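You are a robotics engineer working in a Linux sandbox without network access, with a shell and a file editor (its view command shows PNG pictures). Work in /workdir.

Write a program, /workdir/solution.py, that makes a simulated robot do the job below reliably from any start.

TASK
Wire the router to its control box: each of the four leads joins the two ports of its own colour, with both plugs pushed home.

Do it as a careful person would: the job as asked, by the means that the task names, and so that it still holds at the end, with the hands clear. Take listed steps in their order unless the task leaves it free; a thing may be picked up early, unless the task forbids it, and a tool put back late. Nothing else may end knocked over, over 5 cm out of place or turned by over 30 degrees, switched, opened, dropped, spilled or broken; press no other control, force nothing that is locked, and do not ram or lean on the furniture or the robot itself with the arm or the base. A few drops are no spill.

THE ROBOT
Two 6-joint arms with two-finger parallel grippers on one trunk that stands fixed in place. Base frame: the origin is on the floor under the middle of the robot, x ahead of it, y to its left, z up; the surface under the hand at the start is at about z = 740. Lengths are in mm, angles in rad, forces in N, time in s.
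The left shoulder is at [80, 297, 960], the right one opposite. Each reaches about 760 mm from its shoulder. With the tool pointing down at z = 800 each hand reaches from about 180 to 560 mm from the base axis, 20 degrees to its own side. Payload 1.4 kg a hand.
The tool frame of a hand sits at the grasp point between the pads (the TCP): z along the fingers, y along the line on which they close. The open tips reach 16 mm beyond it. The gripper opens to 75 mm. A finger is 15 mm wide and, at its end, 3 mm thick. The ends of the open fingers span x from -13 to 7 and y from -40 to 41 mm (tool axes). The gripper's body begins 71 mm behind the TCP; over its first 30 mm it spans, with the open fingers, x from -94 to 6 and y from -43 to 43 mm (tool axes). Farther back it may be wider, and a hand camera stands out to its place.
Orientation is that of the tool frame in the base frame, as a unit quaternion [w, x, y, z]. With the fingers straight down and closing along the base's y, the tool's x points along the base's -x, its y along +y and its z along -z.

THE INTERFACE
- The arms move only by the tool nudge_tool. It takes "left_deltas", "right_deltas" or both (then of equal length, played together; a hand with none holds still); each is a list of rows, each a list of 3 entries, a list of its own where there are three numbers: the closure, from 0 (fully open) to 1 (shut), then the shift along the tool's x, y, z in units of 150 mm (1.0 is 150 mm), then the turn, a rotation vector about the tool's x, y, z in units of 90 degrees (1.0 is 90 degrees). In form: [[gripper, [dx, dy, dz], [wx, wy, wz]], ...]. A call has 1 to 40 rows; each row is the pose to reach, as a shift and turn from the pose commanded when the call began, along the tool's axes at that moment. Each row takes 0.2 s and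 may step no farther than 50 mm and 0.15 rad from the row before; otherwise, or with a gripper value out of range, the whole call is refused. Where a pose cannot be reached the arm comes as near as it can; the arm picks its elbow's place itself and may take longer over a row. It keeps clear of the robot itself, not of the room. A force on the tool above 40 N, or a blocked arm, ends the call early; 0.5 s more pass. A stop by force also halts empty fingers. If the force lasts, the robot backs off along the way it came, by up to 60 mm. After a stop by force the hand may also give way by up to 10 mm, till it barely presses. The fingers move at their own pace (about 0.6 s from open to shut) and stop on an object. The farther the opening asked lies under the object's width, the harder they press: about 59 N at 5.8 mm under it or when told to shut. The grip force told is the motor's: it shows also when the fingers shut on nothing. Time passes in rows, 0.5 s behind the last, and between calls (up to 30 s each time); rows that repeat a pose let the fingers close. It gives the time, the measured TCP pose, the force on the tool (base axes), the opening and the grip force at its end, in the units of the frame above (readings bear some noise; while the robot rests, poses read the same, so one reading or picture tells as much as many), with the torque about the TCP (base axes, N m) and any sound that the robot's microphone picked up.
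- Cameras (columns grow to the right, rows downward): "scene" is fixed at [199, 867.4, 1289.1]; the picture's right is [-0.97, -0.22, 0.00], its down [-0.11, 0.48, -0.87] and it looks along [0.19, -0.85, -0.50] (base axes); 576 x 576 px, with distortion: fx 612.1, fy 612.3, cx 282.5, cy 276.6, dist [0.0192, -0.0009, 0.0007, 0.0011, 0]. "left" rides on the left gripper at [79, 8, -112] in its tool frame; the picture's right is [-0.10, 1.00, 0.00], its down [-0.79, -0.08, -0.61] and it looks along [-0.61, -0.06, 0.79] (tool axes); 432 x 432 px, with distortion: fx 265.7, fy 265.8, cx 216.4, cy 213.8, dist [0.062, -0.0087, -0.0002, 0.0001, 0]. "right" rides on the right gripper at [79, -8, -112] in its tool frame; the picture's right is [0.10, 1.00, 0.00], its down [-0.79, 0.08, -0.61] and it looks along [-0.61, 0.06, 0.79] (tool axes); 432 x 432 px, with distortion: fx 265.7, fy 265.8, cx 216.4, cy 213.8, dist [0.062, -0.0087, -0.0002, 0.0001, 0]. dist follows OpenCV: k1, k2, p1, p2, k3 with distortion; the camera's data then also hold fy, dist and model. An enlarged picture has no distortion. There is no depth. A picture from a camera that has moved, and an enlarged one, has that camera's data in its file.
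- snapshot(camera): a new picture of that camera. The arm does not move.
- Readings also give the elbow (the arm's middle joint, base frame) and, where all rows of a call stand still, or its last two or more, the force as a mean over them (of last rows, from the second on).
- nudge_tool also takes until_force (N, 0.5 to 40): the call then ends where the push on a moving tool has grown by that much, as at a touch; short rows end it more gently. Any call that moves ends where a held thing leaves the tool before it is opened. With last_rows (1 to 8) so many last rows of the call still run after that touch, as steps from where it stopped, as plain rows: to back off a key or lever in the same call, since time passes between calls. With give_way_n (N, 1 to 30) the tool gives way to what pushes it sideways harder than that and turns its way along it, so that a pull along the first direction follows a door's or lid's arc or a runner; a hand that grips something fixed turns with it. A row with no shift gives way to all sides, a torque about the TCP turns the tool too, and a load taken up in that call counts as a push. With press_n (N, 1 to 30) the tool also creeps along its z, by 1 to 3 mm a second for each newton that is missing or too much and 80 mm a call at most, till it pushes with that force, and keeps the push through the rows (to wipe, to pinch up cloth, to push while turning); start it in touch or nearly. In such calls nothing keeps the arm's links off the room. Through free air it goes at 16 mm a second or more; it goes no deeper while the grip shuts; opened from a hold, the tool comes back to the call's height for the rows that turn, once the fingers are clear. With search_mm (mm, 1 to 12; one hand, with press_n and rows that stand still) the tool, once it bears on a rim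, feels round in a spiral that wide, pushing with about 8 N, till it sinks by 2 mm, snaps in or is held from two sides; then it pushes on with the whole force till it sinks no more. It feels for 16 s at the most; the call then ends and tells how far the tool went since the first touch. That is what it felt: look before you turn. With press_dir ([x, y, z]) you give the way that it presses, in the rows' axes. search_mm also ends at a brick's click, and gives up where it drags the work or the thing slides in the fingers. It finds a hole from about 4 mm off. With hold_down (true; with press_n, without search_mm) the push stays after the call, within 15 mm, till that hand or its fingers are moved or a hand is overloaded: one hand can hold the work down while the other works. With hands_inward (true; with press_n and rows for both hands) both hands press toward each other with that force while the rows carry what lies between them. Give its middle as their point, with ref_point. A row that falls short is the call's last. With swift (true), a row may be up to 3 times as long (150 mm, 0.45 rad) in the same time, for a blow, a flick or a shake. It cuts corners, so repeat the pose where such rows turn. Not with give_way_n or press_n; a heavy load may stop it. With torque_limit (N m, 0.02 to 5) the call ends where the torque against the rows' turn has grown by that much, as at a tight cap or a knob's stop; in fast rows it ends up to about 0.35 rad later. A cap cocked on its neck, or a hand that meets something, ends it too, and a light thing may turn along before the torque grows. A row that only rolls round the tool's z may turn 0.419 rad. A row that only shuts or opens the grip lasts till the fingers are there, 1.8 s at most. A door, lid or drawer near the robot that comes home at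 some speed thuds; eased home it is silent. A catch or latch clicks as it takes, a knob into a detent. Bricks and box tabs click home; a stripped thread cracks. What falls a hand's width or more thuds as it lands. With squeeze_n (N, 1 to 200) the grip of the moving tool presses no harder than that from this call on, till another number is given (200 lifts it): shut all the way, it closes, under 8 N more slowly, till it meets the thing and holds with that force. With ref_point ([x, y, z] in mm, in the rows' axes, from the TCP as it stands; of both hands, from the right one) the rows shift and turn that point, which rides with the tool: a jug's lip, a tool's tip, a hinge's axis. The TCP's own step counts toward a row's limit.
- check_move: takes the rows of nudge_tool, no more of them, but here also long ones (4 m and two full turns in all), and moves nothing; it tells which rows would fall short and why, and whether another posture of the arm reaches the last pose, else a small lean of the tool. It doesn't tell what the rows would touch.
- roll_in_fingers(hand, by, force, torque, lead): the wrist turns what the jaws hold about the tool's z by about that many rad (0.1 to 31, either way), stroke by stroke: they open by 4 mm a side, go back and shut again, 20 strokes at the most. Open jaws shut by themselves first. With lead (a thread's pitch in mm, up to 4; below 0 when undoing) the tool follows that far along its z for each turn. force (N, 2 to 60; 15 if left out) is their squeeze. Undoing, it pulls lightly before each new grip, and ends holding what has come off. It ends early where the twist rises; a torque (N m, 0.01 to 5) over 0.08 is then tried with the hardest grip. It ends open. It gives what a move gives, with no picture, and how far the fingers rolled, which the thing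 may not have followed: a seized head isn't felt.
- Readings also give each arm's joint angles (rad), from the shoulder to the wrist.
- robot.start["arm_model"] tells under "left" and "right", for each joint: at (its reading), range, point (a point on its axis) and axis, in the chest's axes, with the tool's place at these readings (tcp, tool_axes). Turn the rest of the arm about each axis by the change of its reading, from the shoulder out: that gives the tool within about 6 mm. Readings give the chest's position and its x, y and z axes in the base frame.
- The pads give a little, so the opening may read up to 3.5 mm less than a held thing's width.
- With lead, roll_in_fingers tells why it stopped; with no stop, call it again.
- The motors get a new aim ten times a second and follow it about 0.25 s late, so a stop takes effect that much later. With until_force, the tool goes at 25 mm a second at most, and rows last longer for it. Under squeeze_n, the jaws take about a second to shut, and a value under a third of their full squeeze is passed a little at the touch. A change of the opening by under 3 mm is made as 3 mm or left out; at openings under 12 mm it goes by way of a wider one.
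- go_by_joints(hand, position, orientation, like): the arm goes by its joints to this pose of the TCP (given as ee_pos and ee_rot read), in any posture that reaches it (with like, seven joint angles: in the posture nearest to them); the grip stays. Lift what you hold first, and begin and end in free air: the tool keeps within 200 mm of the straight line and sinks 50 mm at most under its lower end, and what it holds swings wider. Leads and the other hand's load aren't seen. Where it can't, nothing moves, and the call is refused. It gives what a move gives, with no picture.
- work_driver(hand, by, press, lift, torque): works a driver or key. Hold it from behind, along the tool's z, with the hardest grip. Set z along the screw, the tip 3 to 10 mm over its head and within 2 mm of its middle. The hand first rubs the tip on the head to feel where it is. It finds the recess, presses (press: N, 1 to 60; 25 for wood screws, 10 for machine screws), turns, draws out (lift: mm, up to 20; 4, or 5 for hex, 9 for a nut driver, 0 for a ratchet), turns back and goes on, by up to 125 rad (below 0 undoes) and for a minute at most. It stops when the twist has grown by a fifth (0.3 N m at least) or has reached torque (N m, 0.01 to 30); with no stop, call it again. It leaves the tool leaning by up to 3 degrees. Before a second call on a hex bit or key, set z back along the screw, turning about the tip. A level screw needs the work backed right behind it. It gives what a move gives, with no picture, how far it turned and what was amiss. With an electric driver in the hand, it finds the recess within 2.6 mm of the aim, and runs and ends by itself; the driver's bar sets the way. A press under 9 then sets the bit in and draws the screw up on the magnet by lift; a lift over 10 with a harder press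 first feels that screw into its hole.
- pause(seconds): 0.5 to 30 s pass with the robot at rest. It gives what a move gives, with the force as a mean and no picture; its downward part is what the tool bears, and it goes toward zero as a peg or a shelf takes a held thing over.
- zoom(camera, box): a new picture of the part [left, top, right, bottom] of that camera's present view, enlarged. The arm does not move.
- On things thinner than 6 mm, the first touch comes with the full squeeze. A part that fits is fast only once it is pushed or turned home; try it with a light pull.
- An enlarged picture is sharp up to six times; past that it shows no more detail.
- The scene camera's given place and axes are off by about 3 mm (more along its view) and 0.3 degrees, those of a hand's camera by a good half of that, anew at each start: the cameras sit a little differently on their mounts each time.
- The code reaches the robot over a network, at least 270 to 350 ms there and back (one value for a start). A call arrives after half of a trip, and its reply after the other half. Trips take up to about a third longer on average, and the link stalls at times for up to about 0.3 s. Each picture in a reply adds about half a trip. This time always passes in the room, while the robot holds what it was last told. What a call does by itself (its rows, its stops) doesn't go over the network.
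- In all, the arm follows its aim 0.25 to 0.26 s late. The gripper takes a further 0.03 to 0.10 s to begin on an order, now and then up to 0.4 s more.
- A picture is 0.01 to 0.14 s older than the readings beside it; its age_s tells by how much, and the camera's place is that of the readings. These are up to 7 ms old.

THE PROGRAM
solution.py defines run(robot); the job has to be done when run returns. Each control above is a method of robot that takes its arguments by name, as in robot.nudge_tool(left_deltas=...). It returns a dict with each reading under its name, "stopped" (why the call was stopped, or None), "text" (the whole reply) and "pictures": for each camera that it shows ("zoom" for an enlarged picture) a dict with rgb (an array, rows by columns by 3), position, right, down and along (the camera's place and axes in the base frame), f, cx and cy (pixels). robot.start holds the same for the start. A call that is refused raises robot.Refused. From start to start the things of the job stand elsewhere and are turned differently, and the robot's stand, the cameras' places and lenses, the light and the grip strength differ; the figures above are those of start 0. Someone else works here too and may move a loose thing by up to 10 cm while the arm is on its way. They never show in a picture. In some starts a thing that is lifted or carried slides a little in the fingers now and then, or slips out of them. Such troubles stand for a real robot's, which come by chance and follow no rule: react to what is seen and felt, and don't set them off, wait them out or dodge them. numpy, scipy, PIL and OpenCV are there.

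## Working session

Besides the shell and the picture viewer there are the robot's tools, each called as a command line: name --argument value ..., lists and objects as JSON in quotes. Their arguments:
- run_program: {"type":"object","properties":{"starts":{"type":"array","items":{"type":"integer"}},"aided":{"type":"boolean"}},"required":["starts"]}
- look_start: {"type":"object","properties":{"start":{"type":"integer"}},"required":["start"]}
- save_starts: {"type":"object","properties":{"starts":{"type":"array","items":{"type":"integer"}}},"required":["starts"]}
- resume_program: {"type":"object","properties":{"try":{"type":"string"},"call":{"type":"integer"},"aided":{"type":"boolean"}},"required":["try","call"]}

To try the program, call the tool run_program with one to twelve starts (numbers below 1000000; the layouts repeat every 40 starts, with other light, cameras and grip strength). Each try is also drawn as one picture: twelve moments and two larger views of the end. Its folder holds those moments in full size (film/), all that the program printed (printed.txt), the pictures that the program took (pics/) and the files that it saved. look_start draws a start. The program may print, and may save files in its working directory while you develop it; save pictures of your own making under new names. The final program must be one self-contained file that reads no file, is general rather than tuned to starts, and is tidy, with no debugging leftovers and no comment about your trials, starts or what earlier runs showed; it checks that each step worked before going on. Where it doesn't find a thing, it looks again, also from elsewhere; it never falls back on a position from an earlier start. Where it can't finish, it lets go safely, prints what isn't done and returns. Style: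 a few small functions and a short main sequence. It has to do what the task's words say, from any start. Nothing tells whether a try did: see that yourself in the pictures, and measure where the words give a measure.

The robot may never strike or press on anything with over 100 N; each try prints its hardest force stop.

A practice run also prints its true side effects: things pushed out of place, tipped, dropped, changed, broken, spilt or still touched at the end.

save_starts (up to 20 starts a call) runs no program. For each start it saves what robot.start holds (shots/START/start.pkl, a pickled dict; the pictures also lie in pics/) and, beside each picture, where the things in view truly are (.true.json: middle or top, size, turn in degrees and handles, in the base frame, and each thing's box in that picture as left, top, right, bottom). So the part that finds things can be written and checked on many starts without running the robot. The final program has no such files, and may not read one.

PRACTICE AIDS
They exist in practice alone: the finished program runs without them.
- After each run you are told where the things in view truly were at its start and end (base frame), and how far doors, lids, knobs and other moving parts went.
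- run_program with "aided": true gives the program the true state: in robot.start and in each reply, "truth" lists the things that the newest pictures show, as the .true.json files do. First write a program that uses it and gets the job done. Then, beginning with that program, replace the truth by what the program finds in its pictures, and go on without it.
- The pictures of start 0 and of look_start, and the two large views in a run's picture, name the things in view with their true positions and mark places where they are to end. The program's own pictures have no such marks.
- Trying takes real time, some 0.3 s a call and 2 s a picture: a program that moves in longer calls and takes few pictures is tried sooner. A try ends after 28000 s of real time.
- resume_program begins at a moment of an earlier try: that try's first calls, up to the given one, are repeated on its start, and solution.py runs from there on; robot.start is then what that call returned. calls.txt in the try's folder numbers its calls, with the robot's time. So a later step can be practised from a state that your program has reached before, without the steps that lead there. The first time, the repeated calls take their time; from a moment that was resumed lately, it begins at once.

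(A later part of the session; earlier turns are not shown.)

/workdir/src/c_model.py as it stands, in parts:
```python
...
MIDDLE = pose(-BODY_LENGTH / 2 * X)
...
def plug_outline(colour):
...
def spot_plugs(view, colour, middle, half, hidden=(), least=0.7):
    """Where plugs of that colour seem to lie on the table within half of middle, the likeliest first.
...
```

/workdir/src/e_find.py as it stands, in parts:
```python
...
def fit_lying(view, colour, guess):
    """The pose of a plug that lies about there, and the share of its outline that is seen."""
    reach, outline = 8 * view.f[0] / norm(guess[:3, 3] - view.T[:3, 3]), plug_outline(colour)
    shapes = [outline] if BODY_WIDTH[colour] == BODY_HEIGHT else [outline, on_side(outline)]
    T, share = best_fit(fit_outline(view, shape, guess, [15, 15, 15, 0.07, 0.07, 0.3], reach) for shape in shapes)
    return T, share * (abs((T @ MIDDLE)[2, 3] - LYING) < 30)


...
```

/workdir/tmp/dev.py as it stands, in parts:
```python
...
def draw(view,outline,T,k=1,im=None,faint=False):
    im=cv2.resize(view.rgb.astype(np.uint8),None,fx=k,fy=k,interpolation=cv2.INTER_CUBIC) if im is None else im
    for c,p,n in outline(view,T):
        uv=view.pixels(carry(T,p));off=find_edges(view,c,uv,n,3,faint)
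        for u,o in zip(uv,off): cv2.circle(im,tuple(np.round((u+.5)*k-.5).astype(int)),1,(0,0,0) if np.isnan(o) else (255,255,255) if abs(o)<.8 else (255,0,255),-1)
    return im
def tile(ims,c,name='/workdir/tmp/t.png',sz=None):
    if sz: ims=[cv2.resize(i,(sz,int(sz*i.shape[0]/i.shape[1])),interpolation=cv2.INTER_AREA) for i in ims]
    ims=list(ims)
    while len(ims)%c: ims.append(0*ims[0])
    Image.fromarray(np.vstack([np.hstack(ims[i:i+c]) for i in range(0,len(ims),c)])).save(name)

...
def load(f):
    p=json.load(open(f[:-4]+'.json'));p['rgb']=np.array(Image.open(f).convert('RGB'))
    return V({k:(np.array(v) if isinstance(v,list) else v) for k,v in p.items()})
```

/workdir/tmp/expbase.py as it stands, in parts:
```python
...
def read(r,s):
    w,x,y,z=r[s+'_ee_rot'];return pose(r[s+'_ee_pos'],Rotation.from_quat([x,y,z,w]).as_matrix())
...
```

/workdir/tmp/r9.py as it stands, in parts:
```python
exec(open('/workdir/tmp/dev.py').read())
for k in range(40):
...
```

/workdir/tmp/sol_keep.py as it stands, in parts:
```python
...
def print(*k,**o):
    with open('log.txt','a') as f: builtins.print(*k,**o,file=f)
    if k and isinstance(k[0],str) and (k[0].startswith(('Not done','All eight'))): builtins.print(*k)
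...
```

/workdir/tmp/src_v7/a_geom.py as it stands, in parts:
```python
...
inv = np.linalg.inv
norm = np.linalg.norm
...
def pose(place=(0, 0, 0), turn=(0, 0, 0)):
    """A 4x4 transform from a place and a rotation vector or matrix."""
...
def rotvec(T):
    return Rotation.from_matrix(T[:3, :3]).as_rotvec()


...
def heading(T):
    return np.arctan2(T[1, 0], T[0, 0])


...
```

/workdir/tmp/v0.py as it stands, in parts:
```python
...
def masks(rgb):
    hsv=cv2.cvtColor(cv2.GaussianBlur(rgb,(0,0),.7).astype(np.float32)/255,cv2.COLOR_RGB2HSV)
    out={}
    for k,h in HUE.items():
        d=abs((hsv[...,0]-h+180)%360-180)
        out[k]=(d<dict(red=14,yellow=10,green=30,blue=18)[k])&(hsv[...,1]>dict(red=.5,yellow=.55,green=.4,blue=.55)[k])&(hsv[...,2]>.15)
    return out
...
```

```bash
cd /workdir && cat src/g_job.py
```

```text
# ---------------------------------------------------------------- plugging in

class Insertion:
    """A plug on its way into a port, both followed in the hand's pictures.

    held is the plug's pose in the tool's frame, T the panel's as the arm sees it from where it stands.
    """

    def __init__(self, arm, panel, colour):
        self.arm, self.panel, self.colour = arm, panel, colour
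        self.held, self.T, self.length, self.entered = inv(GRASP), panel.T, PIN_LENGTH[colour], False

    def port(self):
        return self.T @ self.panel.place(self.colour)

    def tip(self):
        return self.arm.T @ self.held @ pose(self.length * X)

    def goal(self, tip):
        """The tool's pose that puts the pin's tip there in the port's frame."""
        return self.port() @ pose(tip - self.length * X) @ inv(self.held)

    def outline(self, view, T):
        """The held plug's outline. The pad on the camera's side hides a little of it."""
        parts, half = plug_outline(self.colour)(view, T), self.arm.width / 2
        body = parts[0][1]
        covered = (carry(inv(self.arm.T) @ T, body)[:, 0] < 3) & (body[:, 1] * self.arm.camera[1, 3] > 0)
        body[covered, 1] = body[covered, 1].clip(-half, half)
        return parts

    def fit_held(self, view, reach, slid=0):
        guess, spread = self.arm.T @ self.held @ pose(slid * X), [4, 1.5, 4, 0.02, 0.1, 0.02]
        T, share = fit_outline(view, self.outline, guess, spread, reach, reach)
        return inv(self.arm.T) @ T, share - (reach + abs(slid)) / 400

    def see_plug(self, view=None):
        """Measures how the plug sits in the fingers, unless the given picture shows it unmoved."""
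        if not self.arm.holds(self.colour):
            raise Setback("the plug does not lie flat between the fingers")
        if view:
            held, share = self.fit_held(view, 4)
            draw(view, self.outline, self.arm.T @ held, 'both', True, over=True)  #D
            ends = [self.length * X, -BODY_LENGTH * X]
            if share > 0.55 and abs(carry(held, ends) - carry(self.held, ends)).max() < 1:
                return view
        view = self.arm.look(plug_corners(self.arm.T @ self.held), 12)
        held, share = best_fit(self.fit_held(view, *start) for start in ((6, 0), (6, 4), (6, -4), (16, 0), (40, 0)))
        draw(view, self.outline, self.arm.T @ held, 'held', True); print('held', round(share, 2), show(GRASP @ held))  #D
        if share < 0.3:
            raise Setback("the plug is not clearly seen in the fingers")
        self.held = held
        return view

    def inspect(self):
        """Checks the plug just lifted. Held midway between the fingers, it shows how far aside the camera sits."""
        view = self.see_plug()
        top = view.pixels(carry(self.arm.T @ self.held, level_grid((-18, 0), (13, 5), BODY_HEIGHT / 2, 1)))
        if any(sample(view.masks[other] * (view.strengths[other] > 20), top).mean() > 0.08
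               for other in COLOURS if other != self.colour):
            raise Setback("another lead is caught between the fingers")
        aside = pose(-(self.held @ MIDDLE)[1, 3] * Y)
        self.arm.camera, self.held = aside @ self.arm.camera, aside @ self.held

    def see_panel(self, afresh=False):
        if afresh:
            view = self.arm.look()
            self.T = aim_at_panel(view, self.panel, self.T)
        else:
            inward = -np.sign(self.panel.place(self.colour)[1, 3]) * 20
            view = self.arm.look(carry(self.port(), corners((0, inward - 70, -15), (0, inward + 70, 23))))
        spread = [10, 10, 10, 0.1, 0.1, 0.1]
        self.T, share = best_fit(fit_outline(view, self.panel.outline, self.T @ pose(y * Y), spread, reach)
                                 for y, reach in ((0, 10), (0, 40), (8, 16), (-8, 16)))
        draw(view, self.panel.outline, self.T, 'port', keep=True); self.share = share  #D
        if share < 0.15:
            raise Setback("the panel is not clearly seen")
        return view

    def look(self):
        """The pin's tip in the port's frame. Notes whether it is in the hole."""
        self.see_plug(self.see_panel())
        tip = (inv(self.port()) @ self.tip())[:3, 3]
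        self.entered = tip[0] > 2.5 and norm(tip[1:]) < 1.4
        say(self.arm, 'tip', show(inv(self.port()) @ self.tip()), '%.2f' % self.share)  #D
        return tip

    def check_hold(self):
        """Makes sure that the plug can go in as it is held. Gives the room that the fingers will have to the box."""
        home = self.panel.port(self.colour) @ inv(self.held)
        room = clearance(carry(home, hand_points(BODY_WIDTH[self.colour])), [self.panel])
        if room < 0 or not self.arm.reaches(home):
            raise Setback("the plug sits badly in the fingers")
        return room

    def bring(self):
        """Carries the plug high, so that its cable clears the others, and lowers it toward its port."""
        self.check_hold()
        if not self.arm.travel(self.goal((-45, 0, 110)), speed=20):
            raise Setback("the way to the port was cut short")
        self.arm.sync()
        self.see_panel(afresh=True)
        self.see_plug()
        self.check_hold()
        self.arm.travel(self.goal((-28, 0, 40)), speed=15)

    def withdraw(self):
        """Draws the plug back and up, if it is before its port."""
        if norm(gap(self.tip(), self.port())[:3]) < 60:
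            self.arm.travel(self.goal((-30, 0, 0)), self.goal((-40, 0, 70)), speed=12)

    def retake(self):
        """Takes hold of a plug that sits in its port but is not home."""
        depth = (self.length - self.panel.gaps.pop(self.colour)) * X
        self.arm.rise(self.goal(depth + (-45, 0, 110)))
        self.see_panel(afresh=True)
        self.arm.opening = 30
        for height in (50, 26):
            self.arm.travel(self.goal(depth + height * Z), speed=height / 2)
            self.see_panel()
        for height in (17, 9, 0):
            self.arm.adjust(self.tip(), self.port() @ pose(depth + height * Z), gain=1)
        self.see_panel()
        self.arm.settle(self.held, self.goal(depth) @ self.held, 1.8)
        self.arm.grip(0)
        self.see_plug()

    def enter(self, offset):
        """Feeds the pin into the hole, always moving forward. False if it has missed."""
        self.arm.travel(self.goal(offset - 20 * X), speed=10)
        for _ in range(10):
            tip = self.look()
            miss = norm((tip - offset)[1:])
            if self.entered or tip[0] > 0 and miss < 0.6:
                break
            depth = 3 if miss < 0.6 and tip[0] > -5 else min(tip[0] + max(1.5, -tip[0] / 2), 3)
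            self.arm.adjust(self.tip(), self.port() @ pose(offset + depth * X))
        for force in (8, 12):
            if not self.entered:
                print('   force', force)  #D
                self.arm.adjust(self.tip(), self.port() @ pose(offset + 3 * X), force)
                self.look()
        return self.entered

    def find_hole(self):
        """Tries the hole's middle first, then a little to each side."""
        for offset in np.array([(0, 0, 0), (0, 0, 0), (0, 0, 1.2), (0, 0, -1.2), (0, 1.2, 0), (0, -1.2, 0)]):
            if self.enter(offset):
                return
            self.arm.relax()
            self.arm.travel(self.goal(offset - 38 * X), speed=10)
            self.arm.sync()
        raise Setback("the pin does not find the hole")

    def push(self):
        """Pushes ever harder until the plug snaps home, or is seen at home under a hard push."""
        self.check_hold()
        tip = (inv(self.port()) @ self.tip())[:3, 3]
        for force in (10, 19, 25, 30, 34):
            print('   force', force)  #D
            self.arm.adjust(self.tip(), self.port() @ pose(tip + np.clip(self.length - tip[0], 0, 4) * X), force, 0.8)
            snapped, tip = "snap" in self.arm.heard, self.look()
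            if snapped and tip[0] > self.length - 3 or force >= 25 and tip[0] > self.length - 0.3:
                self.entered = True
                if self.check_hold() < 4:
                    raise Setback("the box may have stopped the fingers short")
                self.panel.gaps[self.colour] = 0.0
                return
            if not self.entered and tip[0] < 4:
                break
        raise Setback("the plug does not go home")


# ---------------------------------------------------------------- the job

def reseat(arms, panel, colour):
    """Pushes home a plug that sits in its port."""
    arm = plugging_arm(arms, panel, colour, panel.arm)
    insertion = Insertion(take_turn(arms, arm), panel, colour)
    try:
        insertion.retake()
        insertion.push()
    finally:
        arm.relax()
        let_go(arm)


def fetch_and_plug(arms, panels, panel, colour, plug, view, room):
    """Takes a lying plug and plugs it in. Failing that, lays it where it is easier to take."""
    port = panel.port(colour)
    arm = take_turn(arms, choose_arm(arms, colour, plug, port, panels))
    plugger, insertion = plugging_arm(arms, panel, colour, arm), Insertion(arm, panel, colour)
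    try:
        firm = pick(arm, colour, plug, panels, room)
        insertion.inspect()
        if not firm:
            raise Setback("the plug needs a better place for a firm grasp")
        if arm is not plugger:
            raise Setback("only the other arm reaches the port")
        insertion.bring()
        insertion.find_hole()
        insertion.push()
    finally:
        arm.relax()
        if arm.is_laden() and not insertion.entered:
            insertion.withdraw()
            put_down(arm, insertion.held, resting_place(arm, plugger, view, colour, plug, port, panels))
        let_go(arm)


def connect(arms, panels, panel, colour):
    """Tries until a port has its plug, keeping more or less room (mm) to the boxes each time."""
    for arm in arms:
        arm.tried = []
    for room in (7, 7, 10, 4, 13):
        print('=====', colour, panel.arm.side, room)  #D
        try:
            plug, view = find_plug(arms, panels, panel, colour)
            if plug is None:
                reseat(arms, panel, colour)
            else:
                fetch_and_plug(arms, panels, panel, colour, plug, view, room)
            return
        except (Setback, panel.arm.robot.Refused) as reason:
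            print(f"{colour} plug, {panel.arm.side} box: {reason}")


def wire(arms, panels):
    """Plugs lead after lead, then checks all ports and goes over those that are not home. Gives what is left."""
    ports = pending = port_order(arms, panels)
    for limit in HOME_GAPS:
        for colour, panel in pending:
            connect(arms, panels, panel, colour)
        for panel in panels:
            survey(arms, panel)
        pending = [(colour, panel) for colour, panel in ports if panel.gaps.get(colour, np.inf) > limit]
        if not pending:
            break
    return [f"{colour} plug at the {panel.arm.side} box" for colour, panel in pending]


def run(robot):
    arms = [Arm(robot, "left"), Arm(robot, "right")]
    try:
        for arm in arms:
            arm.sync()
        undone = wire(arms, find_panels(arms))
    except (Setback, robot.Refused) as reason:
        undone = [f"the wiring, as {reason}"]
    for arm in arms:
        arm.park()
    print("Not done: " + "; ".join(undone) if undone else "All eight plugs are home.")
```

View /workdir/runs/031_start1451/film.png

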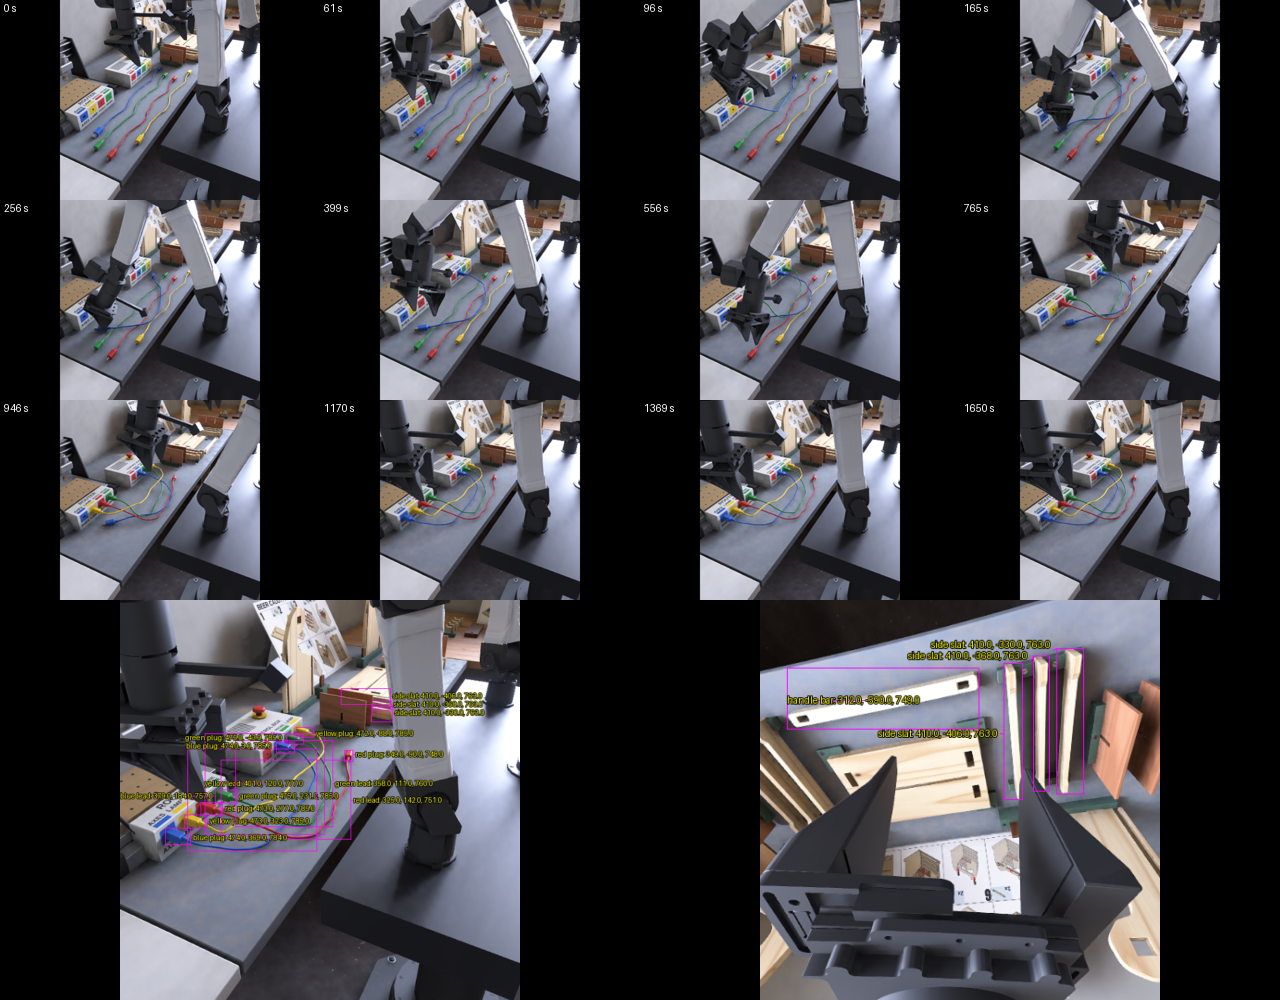

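```bash
cd /workdir && wc -l runs/031_start1451/calls.txt && ls runs/031_start1451/pics | wc -l && tail -60 runs/031_start1451/calls.txt | cut -c1-220 && ls runs/031_start1451/pics | grep png | tail -30; cat tmp/tile.py; cat tmp/dev.py
```

```text
907 runs/031_start1451/calls.txt
624
848 1524.5 s go_by_joints
849 1529.7 s nudge_tool
850 1530.7 s go_by_joints
851 1531.0 s zoom
852 1533.5 s nudge_tool
853 1535.7 s nudge_tool
854 1540.6 s nudge_tool
855 1541.6 s go_by_joints
856 1545.7 s nudge_tool
857 1546.7 s go_by_joints
858 1547.0 s snapshot
859 1547.7 s zoom
860 1550.0 s zoom
861 1554.5 s nudge_tool
862 1555.5 s go_by_joints
863 1560.7 s nudge_tool
864 1561.7 s go_by_joints
865 1562.0 s zoom
866 1564.4 s nudge_tool
867 1566.6 s nudge_tool
868 1571.5 s nudge_tool
869 1572.5 s go_by_joints
870 1576.6 s nudge_tool
871 1577.6 s go_by_joints
872 1577.9 s snapshot
873 1578.5 s zoom
874 1580.4 s zoom
875 1585.0 s nudge_tool
876 1586.0 s go_by_joints
877 1591.1 s nudge_tool
878 1592.1 s go_by_joints
879 1592.4 s zoom
880 1594.7 s nudge_tool
881 1596.9 s nudge_tool
882 1601.8 s nudge_tool
883 1602.8 s go_by_joints
884 1606.9 s nudge_tool
885 1608.0 s go_by_joints
886 1608.2 s snapshot
887 1608.9 s zoom
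888 1611.1 s zoom
889 1615.7 s nudge_tool
890 1616.7 s go_by_joints
891 1621.8 s nudge_tool
892 1622.8 s go_by_joints
893 1623.1 s zoom
894 1625.5 s nudge_tool
895 1627.7 s nudge_tool
896 1632.0 s nudge_tool
897 1633.0 s go_by_joints
898 1633.3 s snapshot
899 1633.9 s zoom
900 1637.2 s nudge_tool
901 1638.2 s go_by_joints
902 1642.3 s nudge_tool
903 1643.3 s go_by_joints
904 1643.6 s snapshot
905 1644.3 s zoom
906 1649.1 s nudge_tool
907 1650.1 s go_by_joints
873_zoom.png
875_zoom.png
882_left.png
883_zoom.png
888_right.png
889_zoom.png
892_right.png
893_zoom.png
894_zoom.png
899_zoom.png
906_right.png
907_zoom.png
908_zoom.png
914_zoom.png
921_right.png
922_zoom.png
923_zoom.png
928_zoom.png
935_right.png
936_zoom.png
937_zoom.png
942_zoom.png
950_right.png
951_zoom.png
952_zoom.png
957_zoom.png
962_left.png
963_zoom.png
968_right.png
969_zoom.png
import sys,glob,numpy as np,cv2
out=sys.argv[1];c=int(sys.argv[2]);sz=int(sys.argv[3]);fs=sys.argv[4:]
ims=[]
for f in fs:
    im=cv2.imread(f);h,w=im.shape[:2];k=sz/max(h,w);im=cv2.resize(im,(int(w*k),int(h*k)),interpolation=cv2.INTER_AREA if k<1 else cv2.INTER_CUBIC)
    b=np.zeros((sz,sz,3),np.uint8);b[:im.shape[0],:im.shape[1]]=im
    cv2.putText(b,f.split('/')[-1][:-4],(3,14),0,.5,(0,255,255),1);ims.append(b)
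while len(ims)%c: ims.append(np.zeros((sz,sz,3),np.uint8))
cv2.imwrite(out,np.vstack([np.hstack(ims[i:i+c]) for i in range(0,len(ims),c)]))
import glob,pickle,json,sys
from PIL import Image
for f in sorted(glob.glob('/workdir/src/[a-y]_*.py')): exec(compile(open(f).read(),f,'exec'))
np.set_printoptions(precision=2,suppress=True,linewidth=170)
DEG=np.array([1,1,1,57.296,57.296,57.296])
def V(p): return View({'pictures':{'x':p}})
def draw(view,outline,T,k=1,im=None,faint=False):
    im=cv2.resize(view.rgb.astype(np.uint8),None,fx=k,fy=k,interpolation=cv2.INTER_CUBIC) if im is None else im
    for c,p,n in outline(view,T):
        uv=view.pixels(carry(T,p));off=find_edges(view,c,uv,n,3,faint)
        for u,o in zip(uv,off): cv2.circle(im,tuple(np.round((u+.5)*k-.5).astype(int)),1,(0,0,0) if np.isnan(o) else (255,255,255) if abs(o)<.8 else (255,0,255),-1)
    return im
def tile(ims,c,name='/workdir/tmp/t.png',sz=None):
    if sz: ims=[cv2.resize(i,(sz,int(sz*i.shape[0]/i.shape[1])),interpolation=cv2.INTER_AREA) for i in ims]
    ims=list(ims)
    while len(ims)%c: ims.append(0*ims[0])
    Image.fromarray(np.vstack([np.hstack(ims[i:i+c]) for i in range(0,len(ims),c)])).save(name)

SC=[]
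def load(f):
    p=json.load(open(f[:-4]+'.json'));p['rgb']=np.array(Image.open(f).convert('RGB'))
    return V({k:(np.array(v) if isinstance(v,list) else v) for k,v in p.items()})
```

```bash
cd /workdir/runs/031_start1451/pics && python3 /workdir/tmp/tile.py /workdir/tmp/t.png 4 400 921_right.png 922_zoom.png 923_zoom.png 928_zoom.png 935_right.png 936_zoom.png 937_zoom.png 942_zoom.png
```

```text
(no output)
```

View /workdir/tmp/t.png

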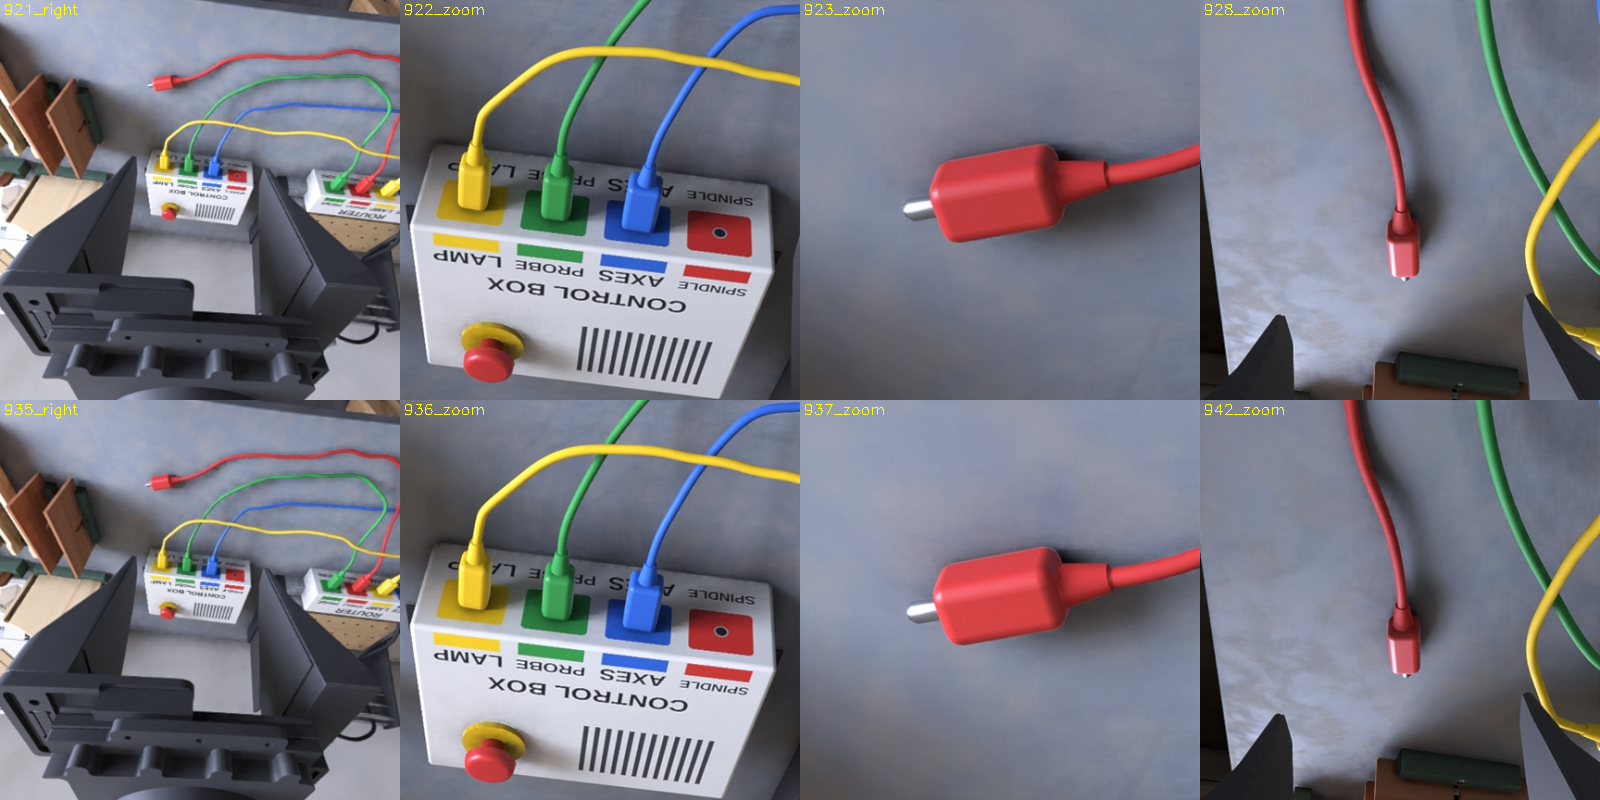

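```bash
cd /workdir && cat > tmp/h1.py <<'EOF'
exec(open('/workdir/tmp/dev.py').read())
P='/workdir/runs/031_start1451/pics/'
ims=[]
for n in ['928','942','957']:
    v=load(P+n+'_zoom.png')
    # plug at px
    ys,xs=np.nonzero(v.masks['red'])
    print(n, v.size, v.f, v.T[:3,3])
    g=spot_plugs(v,'red',np.array([349,-90,748.]),(70,70),least=0.2)
    print([ (t[:3,3].round(1), round(np.degrees(heading(t)))) for t in g])
    g=spot_plugs(v,'red',np.array([349,-90,748.]),(70,70),least=0.5)
    print('0.5',[ (t[:3,3].round(1), round(np.degrees(heading(t)))) for t in g])
    for t in g: 
        T,s=fit_lying(v,'red',t); print(T[:3,3],s)
    k=v.size[0]/400
    c=(np.array([203,255])*k).astype(int)
    print(v.hsv[c[1],c[0]], v.rgb[c[1],c[0]])
    ims+= [v.rgb.astype(np.uint8), np.repeat((v.masks['red']*255).astype(np.uint8)[...,None],3,2)]
tile(ims,4,sz=400)
EOF
python3 tmp/h1.py
```

```text
928 [432 432] [506.8 506.8] [294.8  75.3 914.2]
[(array([ 364.5, -175. ,  748. ]), -70), (array([ 345.5, -121. ,  748. ]), 110), (array([313.5, -29. , 748. ]), 110)]
0.5 [(array([ 364.5, -175. ,  748. ]), -70), (array([ 345.5, -121. ,  748. ]), 110), (array([313.5, -29. , 748. ]), 110)]
[ 368.23 -192.17  738.13] 0.7672413793103449
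[ 345.09 -130.8   743.98] 0.288135593220339
[313.59 -22.87 744.58] 0.21052631578947367
[353.79   0.52   0.86] [220. 105. 117.]
942 [432 432] [502.5 502.5] [296.3  74.1 912.8]
[(array([ 364.5, -175. ,  748. ]), -70), (array([ 345.5, -121. ,  748. ]), 110), (array([313.5, -29. , 748. ]), 110)]
0.5 [(array([ 364.5, -175. ,  748. ]), -70), (array([ 345.5, -121. ,  748. ]), 110), (array([313.5, -29. , 748. ]), 110)]
[ 367.96 -191.81  738.42] 0.7739130434782608
[ 345.27 -130.57  744.09] 0.2627118644067797
[313.87 -22.86 745.52] 0.19548872180451127
[353.17   0.52   0.79] [202.  96. 108.]
957 [432 432] [502.7 502.7] [295.   74.2 913.8]
[(array([ 366.5, -175. ,  748. ]), -70), (array([ 345.5, -123. ,  748. ]), 110), (array([313.5, -29. , 748. ]), 110)]
0.5 [(array([ 366.5, -175. ,  748. ]), -70), (array([ 345.5, -123. ,  748. ]), 110), (array([313.5, -29. , 748. ]), 110)]
[ 369.58 -196.52  735.07] 0.7777777777777778
[ 345.23 -130.55  743.99] 0.2711864406779661
[313.94 -23.75 746.2 ] 0.20454545454545456
[353.63   0.54   0.69] [177.  82.  92.]
```

View /workdir/tmp/t.png

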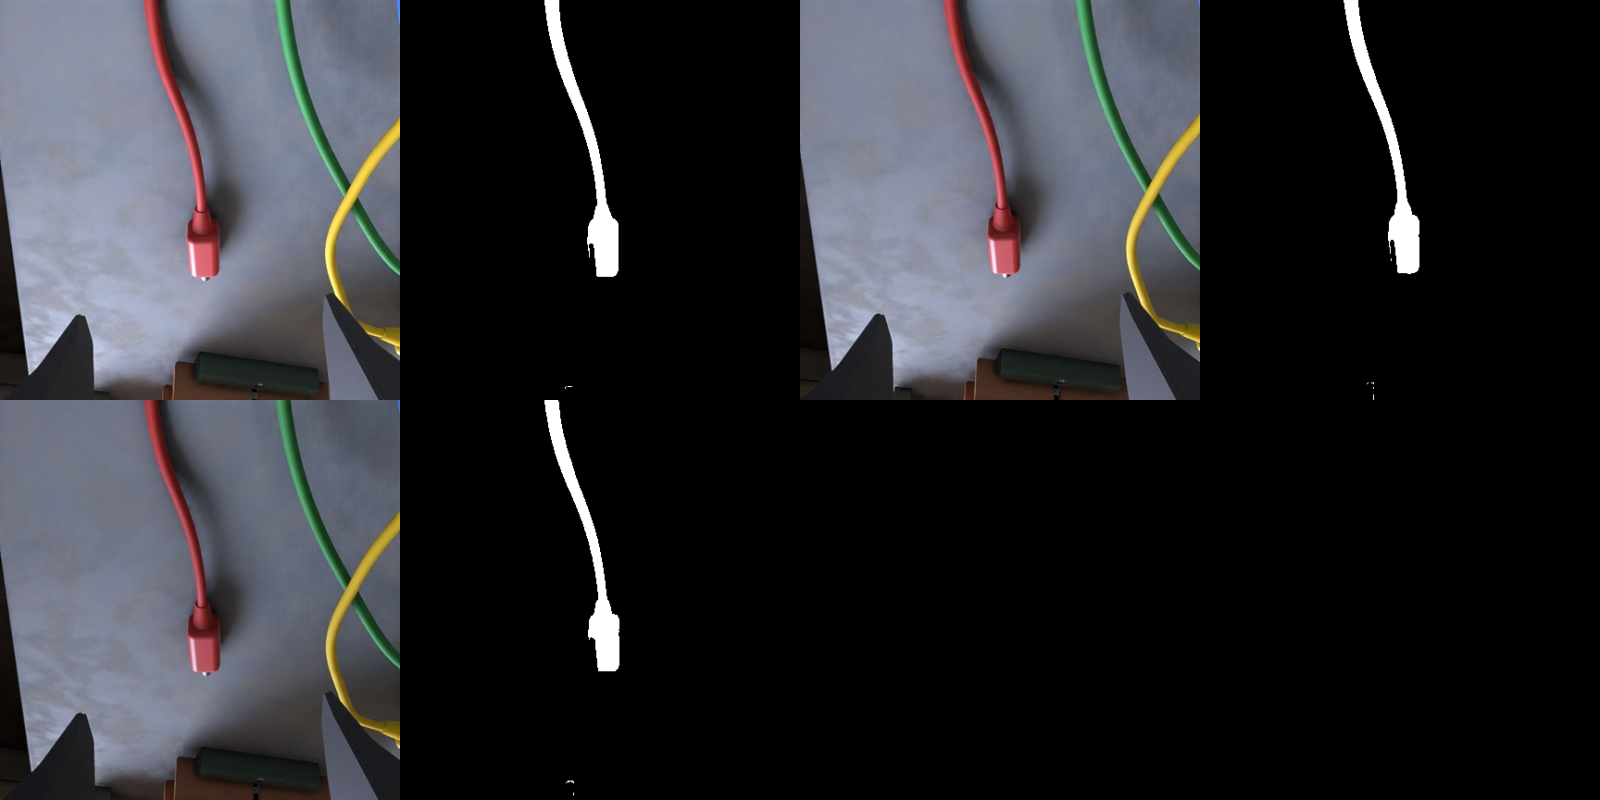

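```bash
cd /workdir && cat > tmp/h1.py <<'EOF'
exec(open('/workdir/tmp/dev.py').read())
P='/workdir/runs/031_start1451/pics/'
ims=[]
print(open(P+'928_zoom.json').read())
for n in ['928','942']:
    v=load(P+n+'_zoom.png')
    g=spot_plugs(v,'red',np.array([349,-90,748.]),(70,70),least=0.5)
    T,s=fit_lying(v,'red',g[0]); print(T[:3,3],s, np.degrees(rotvec(T)), norm(T[:3,3]-v.T[:3,3]))
    im=draw(v,plug_outline('red'),T,k=2)
    true=pose((349,-90,748),np.radians(-70)*Z)@inv(MIDDLE)
    im=draw(v,plug_outline('red'),true,k=2,im=im)
    ims.append(im)
tile(ims,2,sz=700)
v=load(P+'923_zoom.png')
g=spot_plugs(v,'red',np.array([349,-90,748.]),(70,70),least=0.5)
T,s=fit_lying(v,'red',g[0]); print(T[:3,3],s, np.degrees(rotvec(T)), norm(T[:3,3]-v.T[:3,3]))
EOF
python3 tmp/h1.py
```

```text
{"position": [294.8, 75.3, 914.2], "right": [0.971, 0.2337, 0.0494], "down": [0.0372, -0.3522, 0.9352], "along": [0.2359, -0.9063, -0.3507], "f": 506.8, "cx": 223.1, "cy": 397.4, "age_s": 0.043}
[ 368.23 -192.17  738.13] 0.7672413793103449 [  0.11  -2.03 -75.33] 328.53367423712666
[ 367.96 -191.81  738.42] 0.7739130434782608 [ -0.43  -1.54 -75.42] 325.96553029151397
[347.14 -86.38 746.84] 1.0 [  2.22   1.68 -71.99] 418.09215642919156
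```

View /workdir/tmp/t.png

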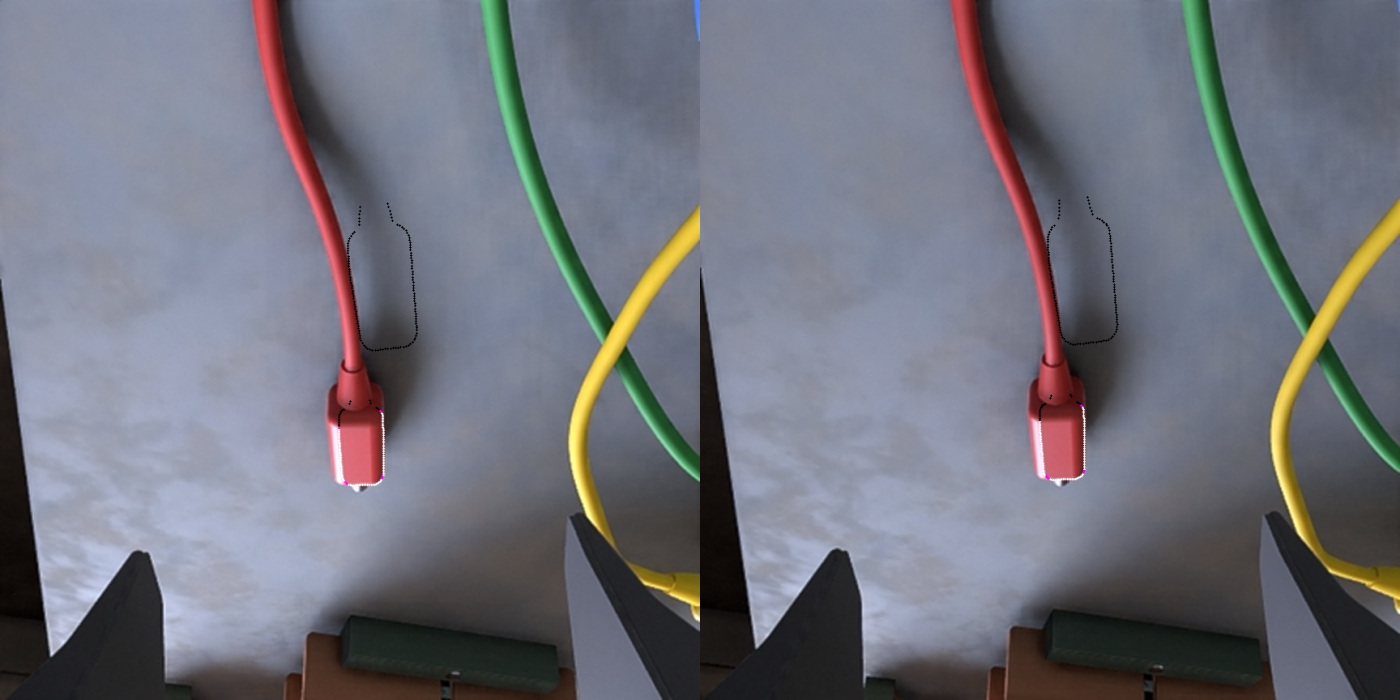

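```bash
cd /workdir/runs/031_start1451/pics && ls | grep png | head -60 | tr '\n' ' '; python3 /workdir/tmp/tile.py /workdir/tmp/t.png 6 266 $(ls *.png | sed -n 12,41p)
```

```text
000_left.png 000_right.png 000_scene.png 008_left.png 009_zoom.png 016_right.png 017_zoom.png 021_right.png 022_zoom.png 028_left.png 030_zoom.png 034_left.png 035_zoom.png 036_zoom.png 040_zoom.png 042_zoom.png 045_zoom.png 054_zoom.png 058_left.png 059_zoom.png 063_zoom.png 076_left.png 077_zoom.png 078_zoom.png 082_zoom.png 084_zoom.png 087_zoom.png 095_zoom.png 099_left.png 100_zoom.png 103_zoom.png 116_left.png 117_zoom.png 118_zoom.png 119_zoom.png 123_zoom.png 125_zoom.png 127_zoom.png 134_zoom.png 138_left.png 139_zoom.png 142_zoom.png 154_left.png 155_zoom.png 156_zoom.png 157_zoom.png 160_zoom.png 163_zoom.png 165_zoom.png 172_zoom.png 175_left.png 176_zoom.png 179_zoom.png 191_left.png 192_zoom.png 193_zoom.png 194_zoom.png 197_zoom.png 200_zoom.png 207_right.png 
```

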